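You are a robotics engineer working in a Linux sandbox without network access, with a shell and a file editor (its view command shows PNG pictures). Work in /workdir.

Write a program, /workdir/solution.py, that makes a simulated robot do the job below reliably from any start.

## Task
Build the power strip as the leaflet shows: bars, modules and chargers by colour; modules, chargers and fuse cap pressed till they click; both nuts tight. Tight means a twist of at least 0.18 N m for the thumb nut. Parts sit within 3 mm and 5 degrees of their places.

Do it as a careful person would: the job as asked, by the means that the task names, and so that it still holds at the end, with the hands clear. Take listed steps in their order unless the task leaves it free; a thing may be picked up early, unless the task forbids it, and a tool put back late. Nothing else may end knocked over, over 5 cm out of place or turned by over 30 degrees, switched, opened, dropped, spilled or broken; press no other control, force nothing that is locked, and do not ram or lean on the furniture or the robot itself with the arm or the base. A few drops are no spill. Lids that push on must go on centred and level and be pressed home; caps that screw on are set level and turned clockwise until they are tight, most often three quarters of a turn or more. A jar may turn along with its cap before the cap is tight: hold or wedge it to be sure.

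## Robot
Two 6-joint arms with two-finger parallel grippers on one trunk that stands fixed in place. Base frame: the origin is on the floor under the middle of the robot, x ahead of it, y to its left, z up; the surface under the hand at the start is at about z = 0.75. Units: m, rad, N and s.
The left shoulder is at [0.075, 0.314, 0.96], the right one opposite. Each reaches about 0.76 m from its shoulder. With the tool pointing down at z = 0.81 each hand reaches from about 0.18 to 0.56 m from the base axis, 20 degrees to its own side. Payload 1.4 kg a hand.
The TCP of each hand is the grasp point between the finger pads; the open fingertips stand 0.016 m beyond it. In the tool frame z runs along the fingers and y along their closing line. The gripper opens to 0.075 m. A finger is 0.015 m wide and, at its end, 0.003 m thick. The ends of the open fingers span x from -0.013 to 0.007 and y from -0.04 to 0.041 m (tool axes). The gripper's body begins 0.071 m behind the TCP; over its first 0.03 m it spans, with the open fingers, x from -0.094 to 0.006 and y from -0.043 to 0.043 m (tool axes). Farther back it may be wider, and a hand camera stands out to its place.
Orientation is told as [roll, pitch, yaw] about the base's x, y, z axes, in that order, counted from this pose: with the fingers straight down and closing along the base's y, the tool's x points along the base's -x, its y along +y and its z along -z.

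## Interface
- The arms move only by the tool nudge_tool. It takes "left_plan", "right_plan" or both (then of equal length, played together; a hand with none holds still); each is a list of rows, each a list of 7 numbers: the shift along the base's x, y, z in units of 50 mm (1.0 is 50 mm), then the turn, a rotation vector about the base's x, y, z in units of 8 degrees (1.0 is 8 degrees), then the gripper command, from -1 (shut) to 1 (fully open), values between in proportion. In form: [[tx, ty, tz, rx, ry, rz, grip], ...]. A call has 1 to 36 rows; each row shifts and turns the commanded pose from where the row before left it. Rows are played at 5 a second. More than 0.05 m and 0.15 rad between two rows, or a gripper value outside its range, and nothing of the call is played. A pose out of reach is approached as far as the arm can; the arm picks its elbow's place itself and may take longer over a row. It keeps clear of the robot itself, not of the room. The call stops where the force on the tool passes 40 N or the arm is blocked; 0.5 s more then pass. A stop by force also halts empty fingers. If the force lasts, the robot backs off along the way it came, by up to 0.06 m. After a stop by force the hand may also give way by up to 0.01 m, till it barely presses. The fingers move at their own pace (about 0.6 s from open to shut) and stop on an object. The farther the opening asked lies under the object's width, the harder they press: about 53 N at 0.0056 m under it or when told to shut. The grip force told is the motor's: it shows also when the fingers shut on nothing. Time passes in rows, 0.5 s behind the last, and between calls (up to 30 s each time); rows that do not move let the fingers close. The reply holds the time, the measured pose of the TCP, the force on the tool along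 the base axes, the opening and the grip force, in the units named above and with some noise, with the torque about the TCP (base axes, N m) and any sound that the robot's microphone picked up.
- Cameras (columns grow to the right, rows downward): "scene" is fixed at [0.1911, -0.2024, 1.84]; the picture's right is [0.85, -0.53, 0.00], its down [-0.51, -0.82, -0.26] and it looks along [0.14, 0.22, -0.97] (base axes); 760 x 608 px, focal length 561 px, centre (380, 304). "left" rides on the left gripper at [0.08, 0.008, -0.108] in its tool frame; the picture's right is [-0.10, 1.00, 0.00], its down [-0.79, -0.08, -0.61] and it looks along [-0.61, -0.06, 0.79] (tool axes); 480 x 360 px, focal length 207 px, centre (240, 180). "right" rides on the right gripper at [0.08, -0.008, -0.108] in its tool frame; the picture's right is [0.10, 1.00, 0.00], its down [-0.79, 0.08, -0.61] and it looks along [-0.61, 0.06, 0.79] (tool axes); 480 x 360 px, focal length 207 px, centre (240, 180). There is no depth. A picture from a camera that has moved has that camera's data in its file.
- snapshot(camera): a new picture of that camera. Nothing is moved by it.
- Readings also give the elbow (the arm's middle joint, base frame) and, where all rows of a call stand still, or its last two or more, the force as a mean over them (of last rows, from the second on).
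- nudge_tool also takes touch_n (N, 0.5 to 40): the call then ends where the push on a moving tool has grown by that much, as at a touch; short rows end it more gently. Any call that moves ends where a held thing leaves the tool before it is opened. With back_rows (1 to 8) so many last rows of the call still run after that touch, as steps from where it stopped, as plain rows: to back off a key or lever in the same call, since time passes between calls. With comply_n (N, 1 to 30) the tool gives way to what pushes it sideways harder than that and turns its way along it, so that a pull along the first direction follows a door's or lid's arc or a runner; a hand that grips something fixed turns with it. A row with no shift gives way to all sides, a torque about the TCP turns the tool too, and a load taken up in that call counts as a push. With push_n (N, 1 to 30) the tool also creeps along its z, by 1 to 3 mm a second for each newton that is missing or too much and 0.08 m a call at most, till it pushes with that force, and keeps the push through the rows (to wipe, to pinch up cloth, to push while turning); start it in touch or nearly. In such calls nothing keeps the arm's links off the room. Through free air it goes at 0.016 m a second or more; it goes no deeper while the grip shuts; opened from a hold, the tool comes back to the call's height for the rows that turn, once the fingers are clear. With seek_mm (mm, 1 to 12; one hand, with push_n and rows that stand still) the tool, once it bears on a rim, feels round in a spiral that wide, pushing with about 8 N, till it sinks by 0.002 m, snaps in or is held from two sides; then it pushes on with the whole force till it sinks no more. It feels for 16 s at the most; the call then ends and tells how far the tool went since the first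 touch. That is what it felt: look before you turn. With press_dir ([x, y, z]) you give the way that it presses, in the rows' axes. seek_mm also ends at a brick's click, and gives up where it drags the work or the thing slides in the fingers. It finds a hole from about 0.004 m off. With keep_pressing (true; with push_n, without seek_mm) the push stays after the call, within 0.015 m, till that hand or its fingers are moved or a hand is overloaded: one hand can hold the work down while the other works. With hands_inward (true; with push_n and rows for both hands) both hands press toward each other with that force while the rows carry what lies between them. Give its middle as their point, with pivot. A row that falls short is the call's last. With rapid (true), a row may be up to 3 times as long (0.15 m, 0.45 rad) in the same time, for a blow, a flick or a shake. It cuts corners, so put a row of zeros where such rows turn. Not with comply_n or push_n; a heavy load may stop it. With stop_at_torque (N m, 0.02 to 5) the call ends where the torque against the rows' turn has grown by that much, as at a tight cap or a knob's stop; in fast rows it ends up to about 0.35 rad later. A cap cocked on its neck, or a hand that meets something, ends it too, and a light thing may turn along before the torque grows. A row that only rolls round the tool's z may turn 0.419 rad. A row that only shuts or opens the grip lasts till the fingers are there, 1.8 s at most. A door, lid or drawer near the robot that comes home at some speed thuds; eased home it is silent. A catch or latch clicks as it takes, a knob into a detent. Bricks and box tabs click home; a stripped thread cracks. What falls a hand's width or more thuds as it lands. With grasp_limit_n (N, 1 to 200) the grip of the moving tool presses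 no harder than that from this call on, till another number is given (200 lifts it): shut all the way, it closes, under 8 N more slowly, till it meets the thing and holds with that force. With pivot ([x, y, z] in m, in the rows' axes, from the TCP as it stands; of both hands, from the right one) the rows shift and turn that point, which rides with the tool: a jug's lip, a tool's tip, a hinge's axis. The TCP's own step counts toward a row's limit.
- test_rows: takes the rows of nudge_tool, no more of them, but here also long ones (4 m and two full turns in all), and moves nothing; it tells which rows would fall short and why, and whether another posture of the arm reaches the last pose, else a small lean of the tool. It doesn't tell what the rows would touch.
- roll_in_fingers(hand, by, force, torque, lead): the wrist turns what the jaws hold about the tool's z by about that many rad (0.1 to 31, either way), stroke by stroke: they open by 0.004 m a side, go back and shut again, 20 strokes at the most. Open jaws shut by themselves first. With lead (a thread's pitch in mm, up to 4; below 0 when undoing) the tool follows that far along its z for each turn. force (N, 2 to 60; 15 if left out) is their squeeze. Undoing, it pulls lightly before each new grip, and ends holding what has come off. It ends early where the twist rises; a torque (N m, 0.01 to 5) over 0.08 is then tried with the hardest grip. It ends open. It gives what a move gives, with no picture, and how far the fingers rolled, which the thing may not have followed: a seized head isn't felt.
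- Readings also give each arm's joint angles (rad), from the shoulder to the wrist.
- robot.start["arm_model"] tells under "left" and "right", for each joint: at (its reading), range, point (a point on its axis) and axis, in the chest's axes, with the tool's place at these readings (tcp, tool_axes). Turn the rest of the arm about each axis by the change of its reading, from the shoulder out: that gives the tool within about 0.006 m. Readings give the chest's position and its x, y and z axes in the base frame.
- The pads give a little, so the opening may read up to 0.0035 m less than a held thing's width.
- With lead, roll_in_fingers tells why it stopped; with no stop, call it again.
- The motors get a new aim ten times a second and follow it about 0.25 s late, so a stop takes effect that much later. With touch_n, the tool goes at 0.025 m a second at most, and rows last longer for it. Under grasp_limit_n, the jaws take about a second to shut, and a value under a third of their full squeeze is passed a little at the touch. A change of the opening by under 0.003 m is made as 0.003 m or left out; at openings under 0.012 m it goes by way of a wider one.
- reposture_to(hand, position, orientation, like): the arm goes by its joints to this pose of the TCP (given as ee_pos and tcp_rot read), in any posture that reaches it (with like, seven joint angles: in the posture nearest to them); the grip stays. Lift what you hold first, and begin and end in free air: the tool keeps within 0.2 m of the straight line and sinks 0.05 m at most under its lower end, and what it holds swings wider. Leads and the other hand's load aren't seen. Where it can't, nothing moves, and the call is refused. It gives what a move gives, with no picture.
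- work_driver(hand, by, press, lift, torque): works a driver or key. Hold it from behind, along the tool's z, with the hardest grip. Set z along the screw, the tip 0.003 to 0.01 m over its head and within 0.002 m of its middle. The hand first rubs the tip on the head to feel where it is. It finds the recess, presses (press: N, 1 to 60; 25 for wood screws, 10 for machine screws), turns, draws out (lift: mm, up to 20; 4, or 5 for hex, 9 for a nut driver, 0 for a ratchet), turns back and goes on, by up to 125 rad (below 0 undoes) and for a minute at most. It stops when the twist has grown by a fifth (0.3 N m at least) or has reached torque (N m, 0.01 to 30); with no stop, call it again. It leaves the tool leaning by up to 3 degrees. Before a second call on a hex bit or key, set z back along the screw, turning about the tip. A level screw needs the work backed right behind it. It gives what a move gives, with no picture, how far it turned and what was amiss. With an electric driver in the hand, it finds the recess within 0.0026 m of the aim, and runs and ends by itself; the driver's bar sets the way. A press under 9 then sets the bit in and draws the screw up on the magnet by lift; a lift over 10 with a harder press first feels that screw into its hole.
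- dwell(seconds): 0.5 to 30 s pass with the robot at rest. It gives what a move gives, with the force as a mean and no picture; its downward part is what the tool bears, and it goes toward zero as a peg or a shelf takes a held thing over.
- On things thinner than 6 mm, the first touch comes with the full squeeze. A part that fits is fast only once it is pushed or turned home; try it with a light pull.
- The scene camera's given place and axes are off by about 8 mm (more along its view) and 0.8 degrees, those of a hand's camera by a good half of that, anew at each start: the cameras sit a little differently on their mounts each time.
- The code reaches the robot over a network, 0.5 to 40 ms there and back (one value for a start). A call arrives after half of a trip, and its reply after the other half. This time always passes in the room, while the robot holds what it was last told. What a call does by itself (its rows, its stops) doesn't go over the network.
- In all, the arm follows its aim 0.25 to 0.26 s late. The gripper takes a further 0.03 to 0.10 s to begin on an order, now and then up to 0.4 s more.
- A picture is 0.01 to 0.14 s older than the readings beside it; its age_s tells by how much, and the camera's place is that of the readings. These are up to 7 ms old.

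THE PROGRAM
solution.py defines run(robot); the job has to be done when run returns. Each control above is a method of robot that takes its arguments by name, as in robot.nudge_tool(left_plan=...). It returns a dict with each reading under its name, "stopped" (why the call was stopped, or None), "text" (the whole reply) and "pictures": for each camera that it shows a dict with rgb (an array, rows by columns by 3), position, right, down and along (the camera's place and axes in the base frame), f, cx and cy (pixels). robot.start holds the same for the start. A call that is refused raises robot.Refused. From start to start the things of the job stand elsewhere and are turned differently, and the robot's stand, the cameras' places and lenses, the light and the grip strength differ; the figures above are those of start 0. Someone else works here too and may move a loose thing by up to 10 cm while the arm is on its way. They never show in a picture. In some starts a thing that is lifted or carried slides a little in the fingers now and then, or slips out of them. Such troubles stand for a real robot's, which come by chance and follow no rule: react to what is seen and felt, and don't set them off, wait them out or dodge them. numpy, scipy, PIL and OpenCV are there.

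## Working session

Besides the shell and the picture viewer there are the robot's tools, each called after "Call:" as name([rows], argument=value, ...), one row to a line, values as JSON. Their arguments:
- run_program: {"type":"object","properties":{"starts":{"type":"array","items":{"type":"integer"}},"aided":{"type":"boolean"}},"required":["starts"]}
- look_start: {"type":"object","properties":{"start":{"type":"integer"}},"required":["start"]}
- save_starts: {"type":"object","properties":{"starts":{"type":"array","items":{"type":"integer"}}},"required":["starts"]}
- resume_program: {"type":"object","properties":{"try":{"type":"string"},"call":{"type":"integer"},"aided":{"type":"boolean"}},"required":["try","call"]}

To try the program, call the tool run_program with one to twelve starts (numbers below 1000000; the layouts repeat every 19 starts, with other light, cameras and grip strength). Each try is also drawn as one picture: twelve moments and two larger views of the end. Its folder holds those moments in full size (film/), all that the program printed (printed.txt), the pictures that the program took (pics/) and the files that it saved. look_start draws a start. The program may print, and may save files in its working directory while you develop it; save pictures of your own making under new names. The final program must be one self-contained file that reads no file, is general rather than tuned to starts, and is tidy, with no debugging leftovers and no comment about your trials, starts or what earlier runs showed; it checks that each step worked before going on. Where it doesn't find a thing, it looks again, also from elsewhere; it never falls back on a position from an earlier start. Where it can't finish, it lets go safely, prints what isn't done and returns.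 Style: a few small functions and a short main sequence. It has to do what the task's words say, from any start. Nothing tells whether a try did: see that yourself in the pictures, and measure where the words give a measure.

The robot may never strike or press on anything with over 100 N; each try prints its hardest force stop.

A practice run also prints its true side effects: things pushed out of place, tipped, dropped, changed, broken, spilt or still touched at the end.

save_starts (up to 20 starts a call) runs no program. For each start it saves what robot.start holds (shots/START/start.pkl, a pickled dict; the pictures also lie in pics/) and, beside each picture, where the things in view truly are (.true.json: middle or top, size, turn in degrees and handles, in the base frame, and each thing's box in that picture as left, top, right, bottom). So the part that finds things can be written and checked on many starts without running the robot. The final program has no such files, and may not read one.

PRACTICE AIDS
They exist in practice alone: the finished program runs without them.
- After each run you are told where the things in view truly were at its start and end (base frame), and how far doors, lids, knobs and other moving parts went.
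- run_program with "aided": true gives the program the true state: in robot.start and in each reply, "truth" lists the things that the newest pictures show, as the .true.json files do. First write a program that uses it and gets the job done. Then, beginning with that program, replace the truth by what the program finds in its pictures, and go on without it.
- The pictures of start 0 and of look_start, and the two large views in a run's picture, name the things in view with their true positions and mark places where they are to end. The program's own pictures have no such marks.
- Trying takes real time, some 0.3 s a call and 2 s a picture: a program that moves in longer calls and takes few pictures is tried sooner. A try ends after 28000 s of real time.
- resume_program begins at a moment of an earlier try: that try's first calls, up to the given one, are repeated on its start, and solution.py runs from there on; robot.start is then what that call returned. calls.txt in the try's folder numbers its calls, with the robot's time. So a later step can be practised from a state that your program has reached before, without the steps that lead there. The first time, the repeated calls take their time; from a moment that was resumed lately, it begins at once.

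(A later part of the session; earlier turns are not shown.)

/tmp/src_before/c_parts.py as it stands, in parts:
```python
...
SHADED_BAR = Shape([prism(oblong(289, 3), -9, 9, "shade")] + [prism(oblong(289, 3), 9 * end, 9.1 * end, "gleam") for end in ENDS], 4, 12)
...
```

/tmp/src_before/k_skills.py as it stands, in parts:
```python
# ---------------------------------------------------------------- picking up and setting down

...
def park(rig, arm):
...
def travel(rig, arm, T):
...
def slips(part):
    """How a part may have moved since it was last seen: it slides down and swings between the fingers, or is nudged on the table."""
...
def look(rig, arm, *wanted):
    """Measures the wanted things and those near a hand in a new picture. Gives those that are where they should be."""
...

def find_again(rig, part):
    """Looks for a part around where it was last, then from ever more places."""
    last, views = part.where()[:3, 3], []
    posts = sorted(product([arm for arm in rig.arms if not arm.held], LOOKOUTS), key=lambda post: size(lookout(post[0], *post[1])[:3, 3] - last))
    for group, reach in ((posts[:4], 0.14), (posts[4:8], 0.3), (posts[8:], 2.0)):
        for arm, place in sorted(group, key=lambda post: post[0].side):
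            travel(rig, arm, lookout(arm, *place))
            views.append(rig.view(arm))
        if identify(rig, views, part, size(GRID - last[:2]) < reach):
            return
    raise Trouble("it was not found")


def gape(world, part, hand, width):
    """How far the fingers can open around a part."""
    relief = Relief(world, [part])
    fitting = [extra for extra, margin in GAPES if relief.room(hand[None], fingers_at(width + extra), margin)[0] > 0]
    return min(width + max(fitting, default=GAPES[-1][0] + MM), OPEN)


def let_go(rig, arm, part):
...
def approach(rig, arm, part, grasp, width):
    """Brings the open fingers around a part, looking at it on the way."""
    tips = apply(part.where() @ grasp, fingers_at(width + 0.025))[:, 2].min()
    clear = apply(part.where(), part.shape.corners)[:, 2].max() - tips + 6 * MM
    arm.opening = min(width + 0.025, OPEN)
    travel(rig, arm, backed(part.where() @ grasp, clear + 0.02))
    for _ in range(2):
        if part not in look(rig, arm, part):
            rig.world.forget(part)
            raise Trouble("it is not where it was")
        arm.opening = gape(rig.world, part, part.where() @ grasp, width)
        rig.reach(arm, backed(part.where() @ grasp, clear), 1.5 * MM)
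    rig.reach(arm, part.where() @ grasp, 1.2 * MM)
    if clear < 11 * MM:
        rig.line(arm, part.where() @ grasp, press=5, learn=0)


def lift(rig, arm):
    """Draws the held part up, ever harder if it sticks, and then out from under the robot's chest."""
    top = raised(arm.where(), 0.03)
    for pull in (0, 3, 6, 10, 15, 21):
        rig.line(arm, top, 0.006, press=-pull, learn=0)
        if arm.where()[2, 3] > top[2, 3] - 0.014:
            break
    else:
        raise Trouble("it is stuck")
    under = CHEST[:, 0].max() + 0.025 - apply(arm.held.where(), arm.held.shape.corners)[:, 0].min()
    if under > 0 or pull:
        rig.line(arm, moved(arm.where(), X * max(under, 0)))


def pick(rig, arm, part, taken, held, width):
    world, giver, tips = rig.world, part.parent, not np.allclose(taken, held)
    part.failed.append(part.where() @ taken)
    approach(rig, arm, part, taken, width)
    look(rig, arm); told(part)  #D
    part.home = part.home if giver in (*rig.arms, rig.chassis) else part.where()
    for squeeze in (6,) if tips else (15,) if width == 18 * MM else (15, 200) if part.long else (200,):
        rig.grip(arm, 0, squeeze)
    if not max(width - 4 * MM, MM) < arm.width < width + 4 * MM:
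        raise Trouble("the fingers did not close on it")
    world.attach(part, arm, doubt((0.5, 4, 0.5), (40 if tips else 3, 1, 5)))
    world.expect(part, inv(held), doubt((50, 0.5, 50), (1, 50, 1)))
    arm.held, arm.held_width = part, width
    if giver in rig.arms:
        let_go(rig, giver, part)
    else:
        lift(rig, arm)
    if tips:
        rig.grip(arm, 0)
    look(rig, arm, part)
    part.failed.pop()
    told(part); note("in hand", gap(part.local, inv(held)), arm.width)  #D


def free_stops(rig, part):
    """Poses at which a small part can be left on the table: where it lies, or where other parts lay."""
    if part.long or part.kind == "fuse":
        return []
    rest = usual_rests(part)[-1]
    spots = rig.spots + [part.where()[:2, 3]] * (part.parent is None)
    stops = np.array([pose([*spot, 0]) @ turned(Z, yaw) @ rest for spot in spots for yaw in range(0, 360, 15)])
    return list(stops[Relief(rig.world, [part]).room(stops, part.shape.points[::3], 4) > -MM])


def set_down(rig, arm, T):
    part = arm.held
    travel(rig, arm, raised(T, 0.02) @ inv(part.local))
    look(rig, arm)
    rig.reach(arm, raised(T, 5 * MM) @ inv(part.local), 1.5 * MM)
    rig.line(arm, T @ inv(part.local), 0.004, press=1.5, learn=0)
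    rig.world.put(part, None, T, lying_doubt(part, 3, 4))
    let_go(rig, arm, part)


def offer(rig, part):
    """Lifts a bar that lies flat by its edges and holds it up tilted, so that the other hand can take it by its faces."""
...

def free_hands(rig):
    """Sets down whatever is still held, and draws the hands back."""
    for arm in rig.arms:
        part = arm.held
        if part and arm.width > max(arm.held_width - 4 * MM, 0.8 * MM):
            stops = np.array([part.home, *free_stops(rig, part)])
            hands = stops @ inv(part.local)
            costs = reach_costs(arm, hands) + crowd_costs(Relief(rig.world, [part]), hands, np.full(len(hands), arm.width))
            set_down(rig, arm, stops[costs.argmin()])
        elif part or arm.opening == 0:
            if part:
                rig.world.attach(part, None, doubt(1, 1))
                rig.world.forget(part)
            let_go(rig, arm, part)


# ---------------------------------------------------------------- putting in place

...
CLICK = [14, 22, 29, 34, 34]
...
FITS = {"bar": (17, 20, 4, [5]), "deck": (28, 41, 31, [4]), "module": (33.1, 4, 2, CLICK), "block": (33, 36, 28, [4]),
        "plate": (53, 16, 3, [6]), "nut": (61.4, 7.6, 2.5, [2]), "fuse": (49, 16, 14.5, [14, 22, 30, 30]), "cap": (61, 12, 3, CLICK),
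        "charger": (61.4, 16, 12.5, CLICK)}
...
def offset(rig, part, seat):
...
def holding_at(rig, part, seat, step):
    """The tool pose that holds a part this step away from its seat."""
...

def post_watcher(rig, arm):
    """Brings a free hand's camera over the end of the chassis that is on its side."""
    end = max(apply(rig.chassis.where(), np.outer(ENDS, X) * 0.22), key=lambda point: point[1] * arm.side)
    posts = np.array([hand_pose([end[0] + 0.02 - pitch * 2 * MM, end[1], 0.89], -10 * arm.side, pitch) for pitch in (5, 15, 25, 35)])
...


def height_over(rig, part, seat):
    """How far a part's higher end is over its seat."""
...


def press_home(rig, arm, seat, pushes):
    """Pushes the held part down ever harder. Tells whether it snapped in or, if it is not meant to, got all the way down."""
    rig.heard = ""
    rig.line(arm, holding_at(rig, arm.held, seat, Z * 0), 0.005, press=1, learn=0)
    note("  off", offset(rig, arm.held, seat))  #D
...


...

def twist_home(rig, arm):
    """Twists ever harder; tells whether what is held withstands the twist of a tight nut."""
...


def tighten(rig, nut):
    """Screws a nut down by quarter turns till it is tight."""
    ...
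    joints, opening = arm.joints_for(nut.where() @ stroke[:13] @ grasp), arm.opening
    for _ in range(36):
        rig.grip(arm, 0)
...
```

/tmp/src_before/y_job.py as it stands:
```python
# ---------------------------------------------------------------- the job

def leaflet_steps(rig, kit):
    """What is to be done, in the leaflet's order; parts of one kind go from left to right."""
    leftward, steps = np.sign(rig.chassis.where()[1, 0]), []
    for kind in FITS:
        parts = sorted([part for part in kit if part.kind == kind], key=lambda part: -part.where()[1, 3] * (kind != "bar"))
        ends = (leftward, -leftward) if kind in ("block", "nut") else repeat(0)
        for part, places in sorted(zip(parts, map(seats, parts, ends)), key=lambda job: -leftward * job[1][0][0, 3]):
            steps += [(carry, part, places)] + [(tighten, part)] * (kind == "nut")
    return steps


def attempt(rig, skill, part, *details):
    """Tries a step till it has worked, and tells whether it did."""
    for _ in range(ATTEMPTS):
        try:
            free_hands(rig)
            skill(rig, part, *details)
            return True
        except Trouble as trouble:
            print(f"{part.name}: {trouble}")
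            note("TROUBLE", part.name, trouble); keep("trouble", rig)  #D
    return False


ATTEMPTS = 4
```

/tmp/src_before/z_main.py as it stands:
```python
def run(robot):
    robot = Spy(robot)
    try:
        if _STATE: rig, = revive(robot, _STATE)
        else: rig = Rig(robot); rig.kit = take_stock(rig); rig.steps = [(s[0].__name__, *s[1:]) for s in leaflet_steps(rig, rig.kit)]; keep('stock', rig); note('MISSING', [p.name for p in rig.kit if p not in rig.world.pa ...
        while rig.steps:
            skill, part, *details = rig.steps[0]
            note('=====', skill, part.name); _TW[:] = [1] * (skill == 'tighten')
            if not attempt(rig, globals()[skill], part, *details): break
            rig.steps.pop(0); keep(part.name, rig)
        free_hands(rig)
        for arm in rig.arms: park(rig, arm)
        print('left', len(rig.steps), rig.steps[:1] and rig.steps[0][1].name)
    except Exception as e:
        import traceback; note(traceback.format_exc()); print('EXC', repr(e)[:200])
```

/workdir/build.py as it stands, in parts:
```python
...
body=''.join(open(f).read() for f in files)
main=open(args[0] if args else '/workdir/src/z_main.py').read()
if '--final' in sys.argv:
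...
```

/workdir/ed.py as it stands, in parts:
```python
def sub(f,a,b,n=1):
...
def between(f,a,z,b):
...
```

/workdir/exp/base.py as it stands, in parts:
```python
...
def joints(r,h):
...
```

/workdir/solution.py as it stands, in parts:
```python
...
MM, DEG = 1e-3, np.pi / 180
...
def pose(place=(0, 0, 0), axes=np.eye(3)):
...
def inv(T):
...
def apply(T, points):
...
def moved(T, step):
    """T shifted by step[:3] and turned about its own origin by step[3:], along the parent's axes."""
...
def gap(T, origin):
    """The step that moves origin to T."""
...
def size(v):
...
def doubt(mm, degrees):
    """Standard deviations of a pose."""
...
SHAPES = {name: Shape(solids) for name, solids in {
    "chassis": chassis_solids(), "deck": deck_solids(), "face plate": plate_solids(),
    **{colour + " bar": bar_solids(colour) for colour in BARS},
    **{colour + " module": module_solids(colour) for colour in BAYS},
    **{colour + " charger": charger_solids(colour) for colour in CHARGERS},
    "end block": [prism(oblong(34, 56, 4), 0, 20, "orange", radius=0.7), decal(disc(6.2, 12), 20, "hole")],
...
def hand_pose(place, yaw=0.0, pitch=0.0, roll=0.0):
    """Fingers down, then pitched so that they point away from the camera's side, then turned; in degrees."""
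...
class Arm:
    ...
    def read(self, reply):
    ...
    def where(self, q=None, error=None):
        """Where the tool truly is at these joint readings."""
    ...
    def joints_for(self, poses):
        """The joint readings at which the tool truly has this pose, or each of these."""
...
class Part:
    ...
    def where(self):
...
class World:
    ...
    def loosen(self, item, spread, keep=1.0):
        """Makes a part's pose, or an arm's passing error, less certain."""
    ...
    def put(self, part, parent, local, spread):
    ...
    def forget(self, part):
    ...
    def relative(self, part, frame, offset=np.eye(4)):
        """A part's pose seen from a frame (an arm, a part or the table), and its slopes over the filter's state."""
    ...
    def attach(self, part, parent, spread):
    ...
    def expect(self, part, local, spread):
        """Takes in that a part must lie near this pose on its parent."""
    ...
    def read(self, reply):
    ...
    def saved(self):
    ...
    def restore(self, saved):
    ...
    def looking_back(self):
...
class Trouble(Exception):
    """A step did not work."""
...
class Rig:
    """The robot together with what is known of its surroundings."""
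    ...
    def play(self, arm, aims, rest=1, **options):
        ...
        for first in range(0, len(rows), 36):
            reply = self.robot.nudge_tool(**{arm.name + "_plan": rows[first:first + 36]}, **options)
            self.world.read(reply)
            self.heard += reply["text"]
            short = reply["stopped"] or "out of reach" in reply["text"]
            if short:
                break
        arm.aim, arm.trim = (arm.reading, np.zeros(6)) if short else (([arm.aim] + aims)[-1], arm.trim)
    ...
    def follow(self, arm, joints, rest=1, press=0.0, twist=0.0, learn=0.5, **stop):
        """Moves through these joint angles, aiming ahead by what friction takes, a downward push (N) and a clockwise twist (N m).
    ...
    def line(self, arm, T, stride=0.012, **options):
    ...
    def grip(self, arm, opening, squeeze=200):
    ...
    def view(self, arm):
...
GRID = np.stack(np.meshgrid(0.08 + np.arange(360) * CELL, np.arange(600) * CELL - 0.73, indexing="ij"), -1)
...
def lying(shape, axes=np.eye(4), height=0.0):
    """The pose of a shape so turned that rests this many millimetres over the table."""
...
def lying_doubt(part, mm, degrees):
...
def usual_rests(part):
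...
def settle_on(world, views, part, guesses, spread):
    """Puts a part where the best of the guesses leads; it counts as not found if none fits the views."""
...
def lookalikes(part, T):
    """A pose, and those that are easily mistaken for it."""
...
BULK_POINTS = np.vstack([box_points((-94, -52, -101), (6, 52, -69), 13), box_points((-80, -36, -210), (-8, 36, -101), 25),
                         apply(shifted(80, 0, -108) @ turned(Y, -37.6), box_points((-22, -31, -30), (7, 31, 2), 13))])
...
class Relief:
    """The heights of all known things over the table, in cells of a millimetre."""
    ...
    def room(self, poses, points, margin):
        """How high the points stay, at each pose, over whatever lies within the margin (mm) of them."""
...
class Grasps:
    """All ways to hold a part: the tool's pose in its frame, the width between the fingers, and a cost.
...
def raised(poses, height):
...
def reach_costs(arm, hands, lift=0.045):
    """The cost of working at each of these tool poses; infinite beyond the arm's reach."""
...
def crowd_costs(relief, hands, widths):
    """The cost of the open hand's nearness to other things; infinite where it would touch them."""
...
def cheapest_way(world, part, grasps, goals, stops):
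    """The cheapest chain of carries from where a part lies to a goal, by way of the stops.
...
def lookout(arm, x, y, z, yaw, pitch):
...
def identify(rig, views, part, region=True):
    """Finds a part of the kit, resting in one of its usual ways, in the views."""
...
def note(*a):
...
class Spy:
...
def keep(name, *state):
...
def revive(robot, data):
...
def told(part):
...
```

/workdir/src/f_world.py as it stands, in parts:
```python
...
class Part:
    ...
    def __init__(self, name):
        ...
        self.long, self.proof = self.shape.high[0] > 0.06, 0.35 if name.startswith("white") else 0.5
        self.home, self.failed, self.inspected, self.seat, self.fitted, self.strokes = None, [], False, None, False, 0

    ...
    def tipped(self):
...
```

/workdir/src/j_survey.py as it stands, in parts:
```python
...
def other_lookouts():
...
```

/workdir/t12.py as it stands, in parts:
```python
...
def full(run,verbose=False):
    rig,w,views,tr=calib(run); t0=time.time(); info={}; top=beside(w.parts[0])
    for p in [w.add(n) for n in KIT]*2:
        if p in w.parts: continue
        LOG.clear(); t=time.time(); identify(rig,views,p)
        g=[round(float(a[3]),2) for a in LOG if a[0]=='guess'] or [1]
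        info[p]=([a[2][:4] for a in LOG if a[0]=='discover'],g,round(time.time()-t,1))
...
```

```bash
cd /workdir && export OMP_NUM_THREADS=1 && python3 - <<'E'
from ed import *
between('k_skills','def find_again(','def gape(','''def sunk(world, part):
    """A part's pose, lowered onto whatever lies under it."""
    return raised(part.where(), -max(Relief(world, [part]).room(part.where()[None], part.shape.points, 0)[0], 0))


def find_again(rig, part):
    """Looks for a part around where it was last, then from ever more places."""
    last, views = sunk(rig.world, part), []
    posts = [(arm, lookout(arm, *place)) for arm in rig.arms for place in other_lookouts()]
    posts.sort(key=lambda post: size(post[1][:3, 3] - last[:3, 3]))
    part.shape, part.inspected = SHAPES[part.name], False
    for group, reach in ((posts[:4], 0.14), (posts[4:8], 0.3), (posts[8:], 2.0)):
        for arm, T in sorted(group, key=lambda post: post[0].side):
            travel(rig, arm, T)
            views.append(rig.view(arm))
        if identify(rig, views, part, size(GRID - last[:2, 3]) < reach):
            return
    with rig.world.looking_back():
        if not settle_on(rig.world, views, part, [(last, doubt(mm, mm)) for mm in (2, 5, 10)], part.proof):
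            raise Trouble("it was not found")


def inspect(rig, arm, part):
    """Makes sure, from near by, that a part does not lie in a way that only looks alike."""
    part.inspected, before = True, part.where()
    guesses = [(T, lying_doubt(part, 4, 4)) for T in lookalikes(part, before)]
    if len(guesses) > 1 and not part.long:
        views, known = [rig.view(arm)], rig.world.saved()
        if not settle_on(rig.world, views, part, guesses) or size(gap(part.where(), before)[3:]) < 1:
            return rig.world.restore(known)
        raise Trouble("it lies another way round")


''')
sub('k_skills','''    for _ in range(2):
        if part not in look(rig, arm, part):
''','''    if not part.inspected:
        inspect(rig, arm, part)
    for _ in range(2):
        if part not in look(rig, arm, part):
''')
sub('k_skills','''    part.home = part.home if giver in (*rig.arms, rig.chassis) else part.where()
''','''    part.home = part.home if giver in rig.arms else part.where()
''')
sub('k_skills','''    look(rig, arm, part)
    part.failed.pop()
''','''    if part not in look(rig, arm, part) and not (part.long and holds(arm)):
        raise Trouble("it is not held as it should be")
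''')
sub('k_skills','''def lift(rig, arm):''','''def holds(arm):
    return arm.held and arm.width > max(arm.held_width - 5 * MM, 0.8 * MM)


def lift(rig, arm):''')
between('k_skills','''    if part.long or part.kind == "fuse":
        return []''','''    spots = rig.spots''','''    fallen = part.parent is None and part.tipped()
    if part.long or part.kind == "fuse" and not fallen:
        return []
    rest = lying(part.shape, pose(axes=part.where()[:3, :3])) if fallen else usual_rests(part)[-1]
''')
sub('k_skills','''    rig.world.put(part, None, T, lying_doubt(part, 3, 4))
''','''    part.shape = SHAPES[part.name]
    rig.world.put(part, None, T, lying_doubt(part, 3, 4))
''')
between('k_skills','def free_hands(','# ------------------------------------------------------------''---- putting','''def put_away(rig, arm):
    """Sets the held part down where it came from or on a free spot, or else right where it is."""
    part = arm.held
    stops = np.array([part.home, *free_stops(rig, part)])
    hands = stops @ inv(part.local)
    costs = reach_costs(arm, hands, 0.02) + crowd_costs(Relief(rig.world, [part]), hands, np.full(len(hands), arm.width))
    set_down(rig, arm, stops[costs.argmin()] if np.isfinite(costs.min()) else sunk(rig.world, part))


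def free_hands(rig, for_good=False):
    """Empties the hands after trouble. On its way to its seat, a part that cannot be left on the table is kept for another try."""
    for arm in rig.arms:
        part = arm.held
        if holds(arm):
            rig.world.attach(part, arm, slips(part)[0])
            look(rig, arm, part)
            if for_good or part.seat is None or free_stops(rig, part):
                put_away(rig, arm)
        elif part or arm.opening == 0:
            if part:
                rig.world.attach(part, None, doubt(1, 1))
                rig.world.forget(part)
            let_go(rig, arm, part)


''')
between('k_skills','def post_watcher(','def height_over(','''def post_watcher(rig, arm, part, seat):
    """Brings the free hand's camera to where it sees a part go into its seat from the side."""
    place, worker = (rig.chassis.where() @ seat)[:3, 3], apply(holding_at(rig, part, seat, Z * 0), BULK_POINTS)
    y = arm.side * max(place[1] * arm.side + (0.22 if part.long else 0.17), (worker[:, 1] * arm.side).max() + 0.1, -0.02)
    posts = np.array([hand_pose([place[0] + 0.03 - pitch * 2 * MM, y, 0.89], -10 * arm.side, pitch) for pitch in (5, 15, 25, 35)])
    travel(rig, arm, posts[reach_costs(arm, posts).argmin()])
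    return arm


def watch_strip(rig, eyes):
    """Makes sure that the strip is where it was, or finds where it has been moved."""
    before = rig.world.saved()
    for spread in (0, 10, 30, 60):
        rig.world.loosen(rig.chassis, doubt((spread, spread, 0), (0, 0, spread / 10)))
        if all(rig.chassis in look(rig, eye, rig.chassis) for eye in eyes[::-1]):
            return
        rig.world.restore(before)
    if not any(rig.chassis in look(rig, eye, rig.chassis) for eye in eyes):
        raise Trouble("the chassis is not where it was")


''')
between('k_skills','def press_home(','def twist_home(','''def press_home(rig, arm, eyes, seat, pushes):
    """Pushes the held part down ever harder. Tells whether it snapped in or, if it is not meant to, got all the way down."""
    rig.heard = ""
    rig.line(arm, holding_at(rig, arm.held, seat, offset(rig, arm.held, seat)[:3] * [1, 1, 0] * (arm.held.kind != "fuse")), 0.005, press=1, learn=0)
    note("  off", offset(rig, arm.held, seat))  #D
    for push in pushes:
        rig.follow(arm, [arm.q], rest=3, press=push, learn=0)
        if "snap" in rig.heard:
            break
    for ease in (3, 0.5)[push < 10:]:
        rig.follow(arm, [arm.q], press=ease, learn=0)
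    rig.world.loosen(rig.chassis, doubt((1, 1, 0), (0, 0, 0.3)))
    for eye in eyes * (pushes is not CLICK):
        look(rig, eye, arm.held, rig.chassis)
    note("PRESSED", "snap" in rig.heard, push, offset(rig, arm.held, seat))  #D
    return "snap" in rig.heard if pushes is CLICK else height_over(rig, arm.held, seat) < 4 * MM


def work_in(rig, arm, eyes, seat):
    """Lowers the held part into its seat; where it lands on a rim, it hops to a new spot, ever farther out."""
    part, misses, stalls, presses = arm.held, 0, 0, 0
    _, rim, depth, pushes = FITS[part.kind]
    while misses < 25 and presses < 8:
        for eye in eyes:
            look(rig, eye, part, rig.chassis)
        height = height_over(rig, part, seat)
        inside = height < (depth + min(0.4 * misses, 2.5)) * MM
        if inside and press_home(rig, arm, eyes, seat, pushes):
            return
        blocked = bool(inside or stalls > 1 or stalls and arm.force[2] > 1.8)
        misses, stalls, presses = misses + blocked, 0 if blocked else stalls, presses + inside
        slopes = rig.world.relative(part, rig.chassis)[1][:2]
        stride = np.linalg.cholesky(slopes @ rig.world.cov @ slopes.T / 6 + np.eye(2) * (0.27 * MM) ** 2)
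        aside = stride @ [np.cos(2.4 * misses), np.sin(2.4 * misses)] * np.sqrt(max(misses + 2 * presses - 2, 0))
        drop = max((4 + 3 * stalls) * MM, 0.6 * (height - rim * MM))
        levels = height + np.r_[np.array([6, 6, 3, 0] * blocked) * MM, -drop / 2, -drop]
        rig.follow(arm, arm.joints_for([holding_at(rig, part, seat, [*aside, level]) for level in levels]),
                   learn=0.5 if height - drop > (rim + 2) * MM else np.array([0.4, 0.4, 0, 0, 0, 0.4]) * (not stalls))
        stalls = stalls + 1 if height_over(rig, part, seat) > height - MM else 0
        note("  off", round(height * 1e3, 1), offset(rig, part, seat), aside * 1e3, blocked, arm.force)  #D
    raise Trouble("it does not go in")


def fit(rig, arm, part, seat):
    """Puts the held part into its seat, lets go, and checks that it has stayed there."""
    travel(rig, arm, holding_at(rig, part, seat, Z * (FITS[part.kind][1] + 25) * MM))
    eyes = [arm, post_watcher(rig, rig.arms[arm.side > 0], part, seat)]
    if part.kind == "bar":
        part.shape, part.measured_in = SHADED_BAR, None
    keep("over " + part.name, rig)  #D
    watch_strip(rig, eyes)
    work_in(rig, arm, eyes, seat)
    rig.world.attach(part, rig.chassis, doubt(1.5, 2))
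    let_go(rig, arm, part)
    seen = any([part in look(rig, eye, part) for eye in eyes])
    note("PLACED", part.name, seen, offset(rig, part, seat)); told(part); told(rig.chassis)  #D
    if FITS[part.kind][3] is not CLICK and not (seen and offset(rig, part, seat)[2] < 4 * MM):
        raise Trouble("it does not sit in its place")
    rig.world.expect(part, seat, doubt((1, 0.5, 1), (0.3, 0.3, 30)) if part.kind in ("nut", "fuse", "cap") else doubt((1, 0.5, 0.3), (0.3, 0.3, 1)))
    part.fitted = True


''')
s=open('src/k_skills.py').read()
s=s[:s.index('    for _ in range(36):')]+'''    rig.world.put(nut, rig.chassis, raised(nut.seat, -4 * MM), doubt((0.5, 0.5, 2), (0.3, 0.3, 15)))
    for _ in range(50):
        rig.grip(arm, 0)
        nut.strokes += 1
        if rig.follow(arm, joints[1:], press=2, learn=0, stop_at_torque=0.15) and twist_home(rig, arm):
            rig.follow(arm, [arm.q], learn=0)
            note("TIGHT", _, arm.twist)  #D
            if nut.strokes < 12:
                raise Trouble("it jams on its thread")
            return let_go(rig, arm, nut)
        rig.grip(arm, opening)
        rig.follow(arm, joints[size(joints - arm.q).argmin()::-1], learn=0.3)
    nut.fitted = False
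    raise Trouble("it does not get tight")


def fetch(rig, part, places):
    """Takes a part up so that it can be brought to one of its places, if need be by way of spots from where it can be taken better."""
    part.seat, part.fitted = None, False
    for _ in range(4):
        grasps = offer(rig, part) if part.kind == "bar" and part.tipped() else Grasps(part)
        stops = free_stops(rig, part)
        arm, grasp, index = cheapest_way(rig.world, part, grasps, [rig.chassis.where() @ seat for seat in places], stops)
        pick(rig, arm, part, *grasp)
        if index < len(places):
            return places[index]
        set_down(rig, arm, stops[index - len(places)])
    raise Trouble("it cannot be taken the right way round")


'''
open('src/k_skills.py','w').write(s)
sub('k_skills',"holding_at(rig, arm.held, seat, offset(rig, arm.held, seat)[:3] * [1, 1, 0] * (arm.held.kind != \"fuse\"))","holding_at(rig, arm.held, seat, Z * 0)")
sub('k_skills',"    part.failed.append(part.where() @ taken)\n","    part.taken = part.where() @ taken\n")
sub('f_world',"self.home, self.failed, self.inspected, self.seat, self.fitted, self.strokes = None, [], False, None, False, 0",
  "self.home, self.taken, self.seat, self.failed = None, np.eye(4), None, []\n        self.inspected, self.fitted, self.strokes = False, False, 0")
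open('src/y_job.py','w').write('''# ---------------------------------------------------------------- the job

ATTEMPTS = 6


def leaflet_steps(rig):
    """Each part with its places, in the leaflet's order; parts of one kind go from left to right."""
    leftward, steps = np.sign(rig.chassis.where()[1, 0]), []
    for kind in FITS:
        parts = sorted([part for part in rig.kit if part.kind == kind], key=lambda part: -part.where()[1, 3] * (kind != "bar"))
        ends = (leftward, -leftward) if kind in ("block", "nut") else repeat(0)
        steps += sorted(zip(parts, map(seats, parts, ends)), key=lambda step: -leftward * step[1][0][0, 3])
    return steps


def install(rig, part, places):
    """Does what is still to be done for one part: find it, fetch it, fit it and, if it is a nut, tighten it."""
    try:
        if part not in rig.world.parts:
            find_again(rig, part)
        if not (part.fitted and size(offset(rig, part, part.seat)[:2]) < 5 * MM):
            if part.parent not in rig.arms:
                part.seat = fetch(rig, part, places)
            fit(rig, part.parent, part, part.seat)
        if part.kind == "nut":
            tighten(rig, part)
    except Trouble:
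        part.failed.append(part.taken)
        raise


def attempt(rig, name, step, *details):
    """Tries a step till it has worked, and tells whether it did."""
    for _ in range(ATTEMPTS):
        try:
            free_hands(rig)
            step(rig, *details)
            return True
        except Trouble as trouble:
            print(f"{name}: {trouble}")
            note("TROUBLE", name, trouble); keep("trouble", rig)  #D
    return False


def withdraw(rig):
    free_hands(rig, for_good=True)
    for arm in sorted(rig.arms, key=lambda arm: -arm.where()[2, 3]):
        park(rig, arm)


''')
open('src/z_final.py','w').write('''def run(robot):
    rig = Rig(robot)
    if attempt(rig, "survey", take_stock):
        steps = leaflet_steps(rig)
        while steps and attempt(rig, steps[0][0].name, install, *steps[0]):
            steps.pop(0)
        print("Not done: " + ", ".join(part.name for part, _ in steps) if steps else "The power strip is built.")
    else:
        print("Not done: the whole power strip.")
    if not attempt(rig, "hands", withdraw):
        print("Not done: the hands are not clear.")
''')
open('src/z_main.py','w').write('''def run(robot):
    robot = Spy(robot)
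    try:
        if _STATE: rig, = revive(robot, _STATE)
        else:
            rig = Rig(robot); assert attempt(rig, 'survey', take_stock); rig.steps = leaflet_steps(rig); keep('stock', rig); note('MISSING', [p.name for p in rig.kit if p not in rig.world.parts])
        while rig.steps:
            part, places = rig.steps[0]
            note('===== install', part.name)
            if not attempt(rig, part.name, install, part, places): break
            rig.steps.pop(0); keep(part.name, rig)
        attempt(rig, 'hands', withdraw)
        print('left', len(rig.steps), rig.steps[:1] and rig.steps[0][0].name)
    except Exception as e:
        import traceback; note(traceback.format_exc()); print('EXC', repr(e)[:200])
''')
sub('g_motion','''            reply = self.robot.nudge_tool(**{arm.name + "_plan": rows[first:first + 36]}, **options)
''','''            try:
                reply = self.robot.nudge_tool(**{arm.name + "_plan": rows[first:first + 36]}, **options)
            except self.robot.Refused as refusal:
                arm.aim = ([arm.aim] + aims)[:first + 1][-1]
                raise Trouble(f"a move was refused: {refusal}")
''')
E
python3 build.py && python3 -m pyflakes solution.py 2>&1 | head; cat build.py
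```

```text
python3.13: No module named pyflakes
#!/usr/bin/env python3
# build.py [main-file] [--final] [-o out]
import sys,glob,re
args=[a for a in sys.argv[1:] if not a.startswith('-')]
files=sorted(glob.glob('/workdir/src/[a-y]_*.py'))
body=''.join(open(f).read() for f in files)
main=open(args[0] if args else '/workdir/src/z_main.py').read()
if '--final' in sys.argv:
    out=''.join(l for l in (body+main).splitlines(True) if not l.rstrip().endswith('#D'))
else:
    st=[a[8:] for a in sys.argv if a.startswith('--state=')]
    import base64,zlib
    out=body+open('/workdir/src/dbg.py').read()+'import zlib\n_STATE=%s\n'%('zlib.decompress(base64.b64decode(%r))'%base64.b64encode(zlib.compress(open(glob.glob(st[0])[0],'rb').read())) if st else None)+main
open(args[1] if len(args)>1 else '/workdir/solution.py','w').write(out)
```

```bash
cd /workdir && export OMP_NUM_THREADS=1 && sed -i 's/    for p in \[w.add(n) for n in KIT\]\*2:/    rig.kit=[w.add(n) for n in KIT]\n    for p in rig.kit*2:/; s/    pickle.dump((w,views,tr),open(f.\/tmp\/w_{run}.pkl.,.wb.)).*/    pickle.dump((w,None,tr),open(f"\/tmp\/w_{run}.pkl","wb")); import resource; print("  rss",resource.getrusage(0).ru_maxrss\/\/1024)/' t12.py && (time python3 t12.py) 2>&1 | sed -E 's/ +/ /g' | tr '\n' '|' | sed 's/|0/\n0/g' | cut -c1-420
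```

```text
(no output)
```

```bash
cd /workdir && export OMP_NUM_THREADS=1 && sed -i 's/round(float(a\[3\]),2) for a in LOG/round(float(a[-1]),2) for a in LOG/' t12.py && (time python3 t12.py) > /tmp/t12.txt 2>&1; sed -E 's/ +/ /g' /tmp/t12.txt | tr '\n' '|' | sed 's/|0/\n0/g' | cut -c1-520; tail -5 /tmp/t12.txt
```

```text
008_start24 err [ 3.3 -4.3] -87.3 -87.0 8.7| off [ 3.3 -4.6] 51| deck [ 671.4 -249.7 767.1] [-1.6 -1.7 1.1] -1 [[0.94, 0.45, 0.44, 0.43]] 0.65 0| green bar [682.9 112.9 760.7] [ 3.9 -1.1 -0.3] 0 [[0.44, 0.34, 0.3, 0.28], [0.74, 0.24, 0.19, 0.19]] 0.62 0| rss 295
008_start25 err [-1.9 2.8] -86.9 -87.0 8.2| off [-1.9 3.8] 46| rss 294
008_start27 err [-0.4 -1.3] -88.5 -88.0 8.1| off [-0.6 -1. ] 48| rss 307
008_start28 err [ 0.5 -1.9] -87.3 -87.0 8.2| off [ 0.5 -2.1] 48| rss 302
008_start29 err [-0.1 0.9] -87.1 -87.0 8.2| off [-0.8 0.9] 53| rss 307
008_start30 err [-1.2 -0.2] -87.1 -87.0 8.6| off [-0.8 0.8] 48| rss 312
008_start33 err [-2.8 1.4] -87.2 -87.0 8.1| off [-2.4 2. ] 51| rss 311
008_start36 err [-1. 1.7] -86.8 -87.0 8.6| off [-1.9 2. ] 47| deck [ 517. -288.9 767. ] [ 1. -1.9 1. ] 1 [[0.95, 0.46, 0.41, 0.4]] 0.64 0| blue charger [ 371.5 -417.2 784.4] None 0 [[0.74, 0.09, 0.07, 0.05], [0.63, 0.63, 0.06, 0.06]] 0.56 0| white charger [ 309.2 -483.9 761.2] None 0 [[0.39, 0.32, 0.32, 0.31], [0.59, 0.55, 0.46, 0.44]] 0.63 6| rss 312
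008_start37 err [ 1.2 -0.7] -86.9 -87.0 8.5| off [ 1.7 -1.4] 51| rss 312
009_start21 err [-0.8 -0.1] -87.1 -87.0 8.4| off [-1.6 -0.4] 46| rss 315||real	5m4.728s|user	9m59.090s|sys	0m2.931s|
  rss 315

real	5m4.728s
user	9m59.090s
sys	0m2.931s
```

```bash
cd /workdir && ls && wc -l src/*.py
```

```text
ba.pkl
ba.py
build.py
dims.json
ed.py
exp
fing.pkl
fing.py
lay.py
lg
lib.py
models.py
mv.py
pics
res.pkl
runs
sh.py
shots
sm
solution.py
sr.py
src
st
start0
t1.py
t10.py
t11.py
t12.py
t13.py
t14.py
t15.py
t16.py
t17.py
t18.py
t19.py
t2.py
t20.py
t21.py
t22.py
t23.py
t24.py
t25.py
t26.py
t27.py
t28.py
t3.py
t30.py
t31.py
t4.py
t5.py
t6.py
t7.py
t8.py
t9.py
tr.py
v
   98 src/a_geo.py
   66 src/b_shape.py
   97 src/c_parts.py
  183 src/d_view.py
   54 src/dbg.py
  143 src/e_arm.py
  157 src/f_world.py
   83 src/g_motion.py
  200 src/h_find.py
  156 src/i_plan.py
   99 src/j_survey.py
  370 src/k_skills.py
   50 src/y_job.py
   11 src/z_final.py
   15 src/z_main.py
 1782 total
```

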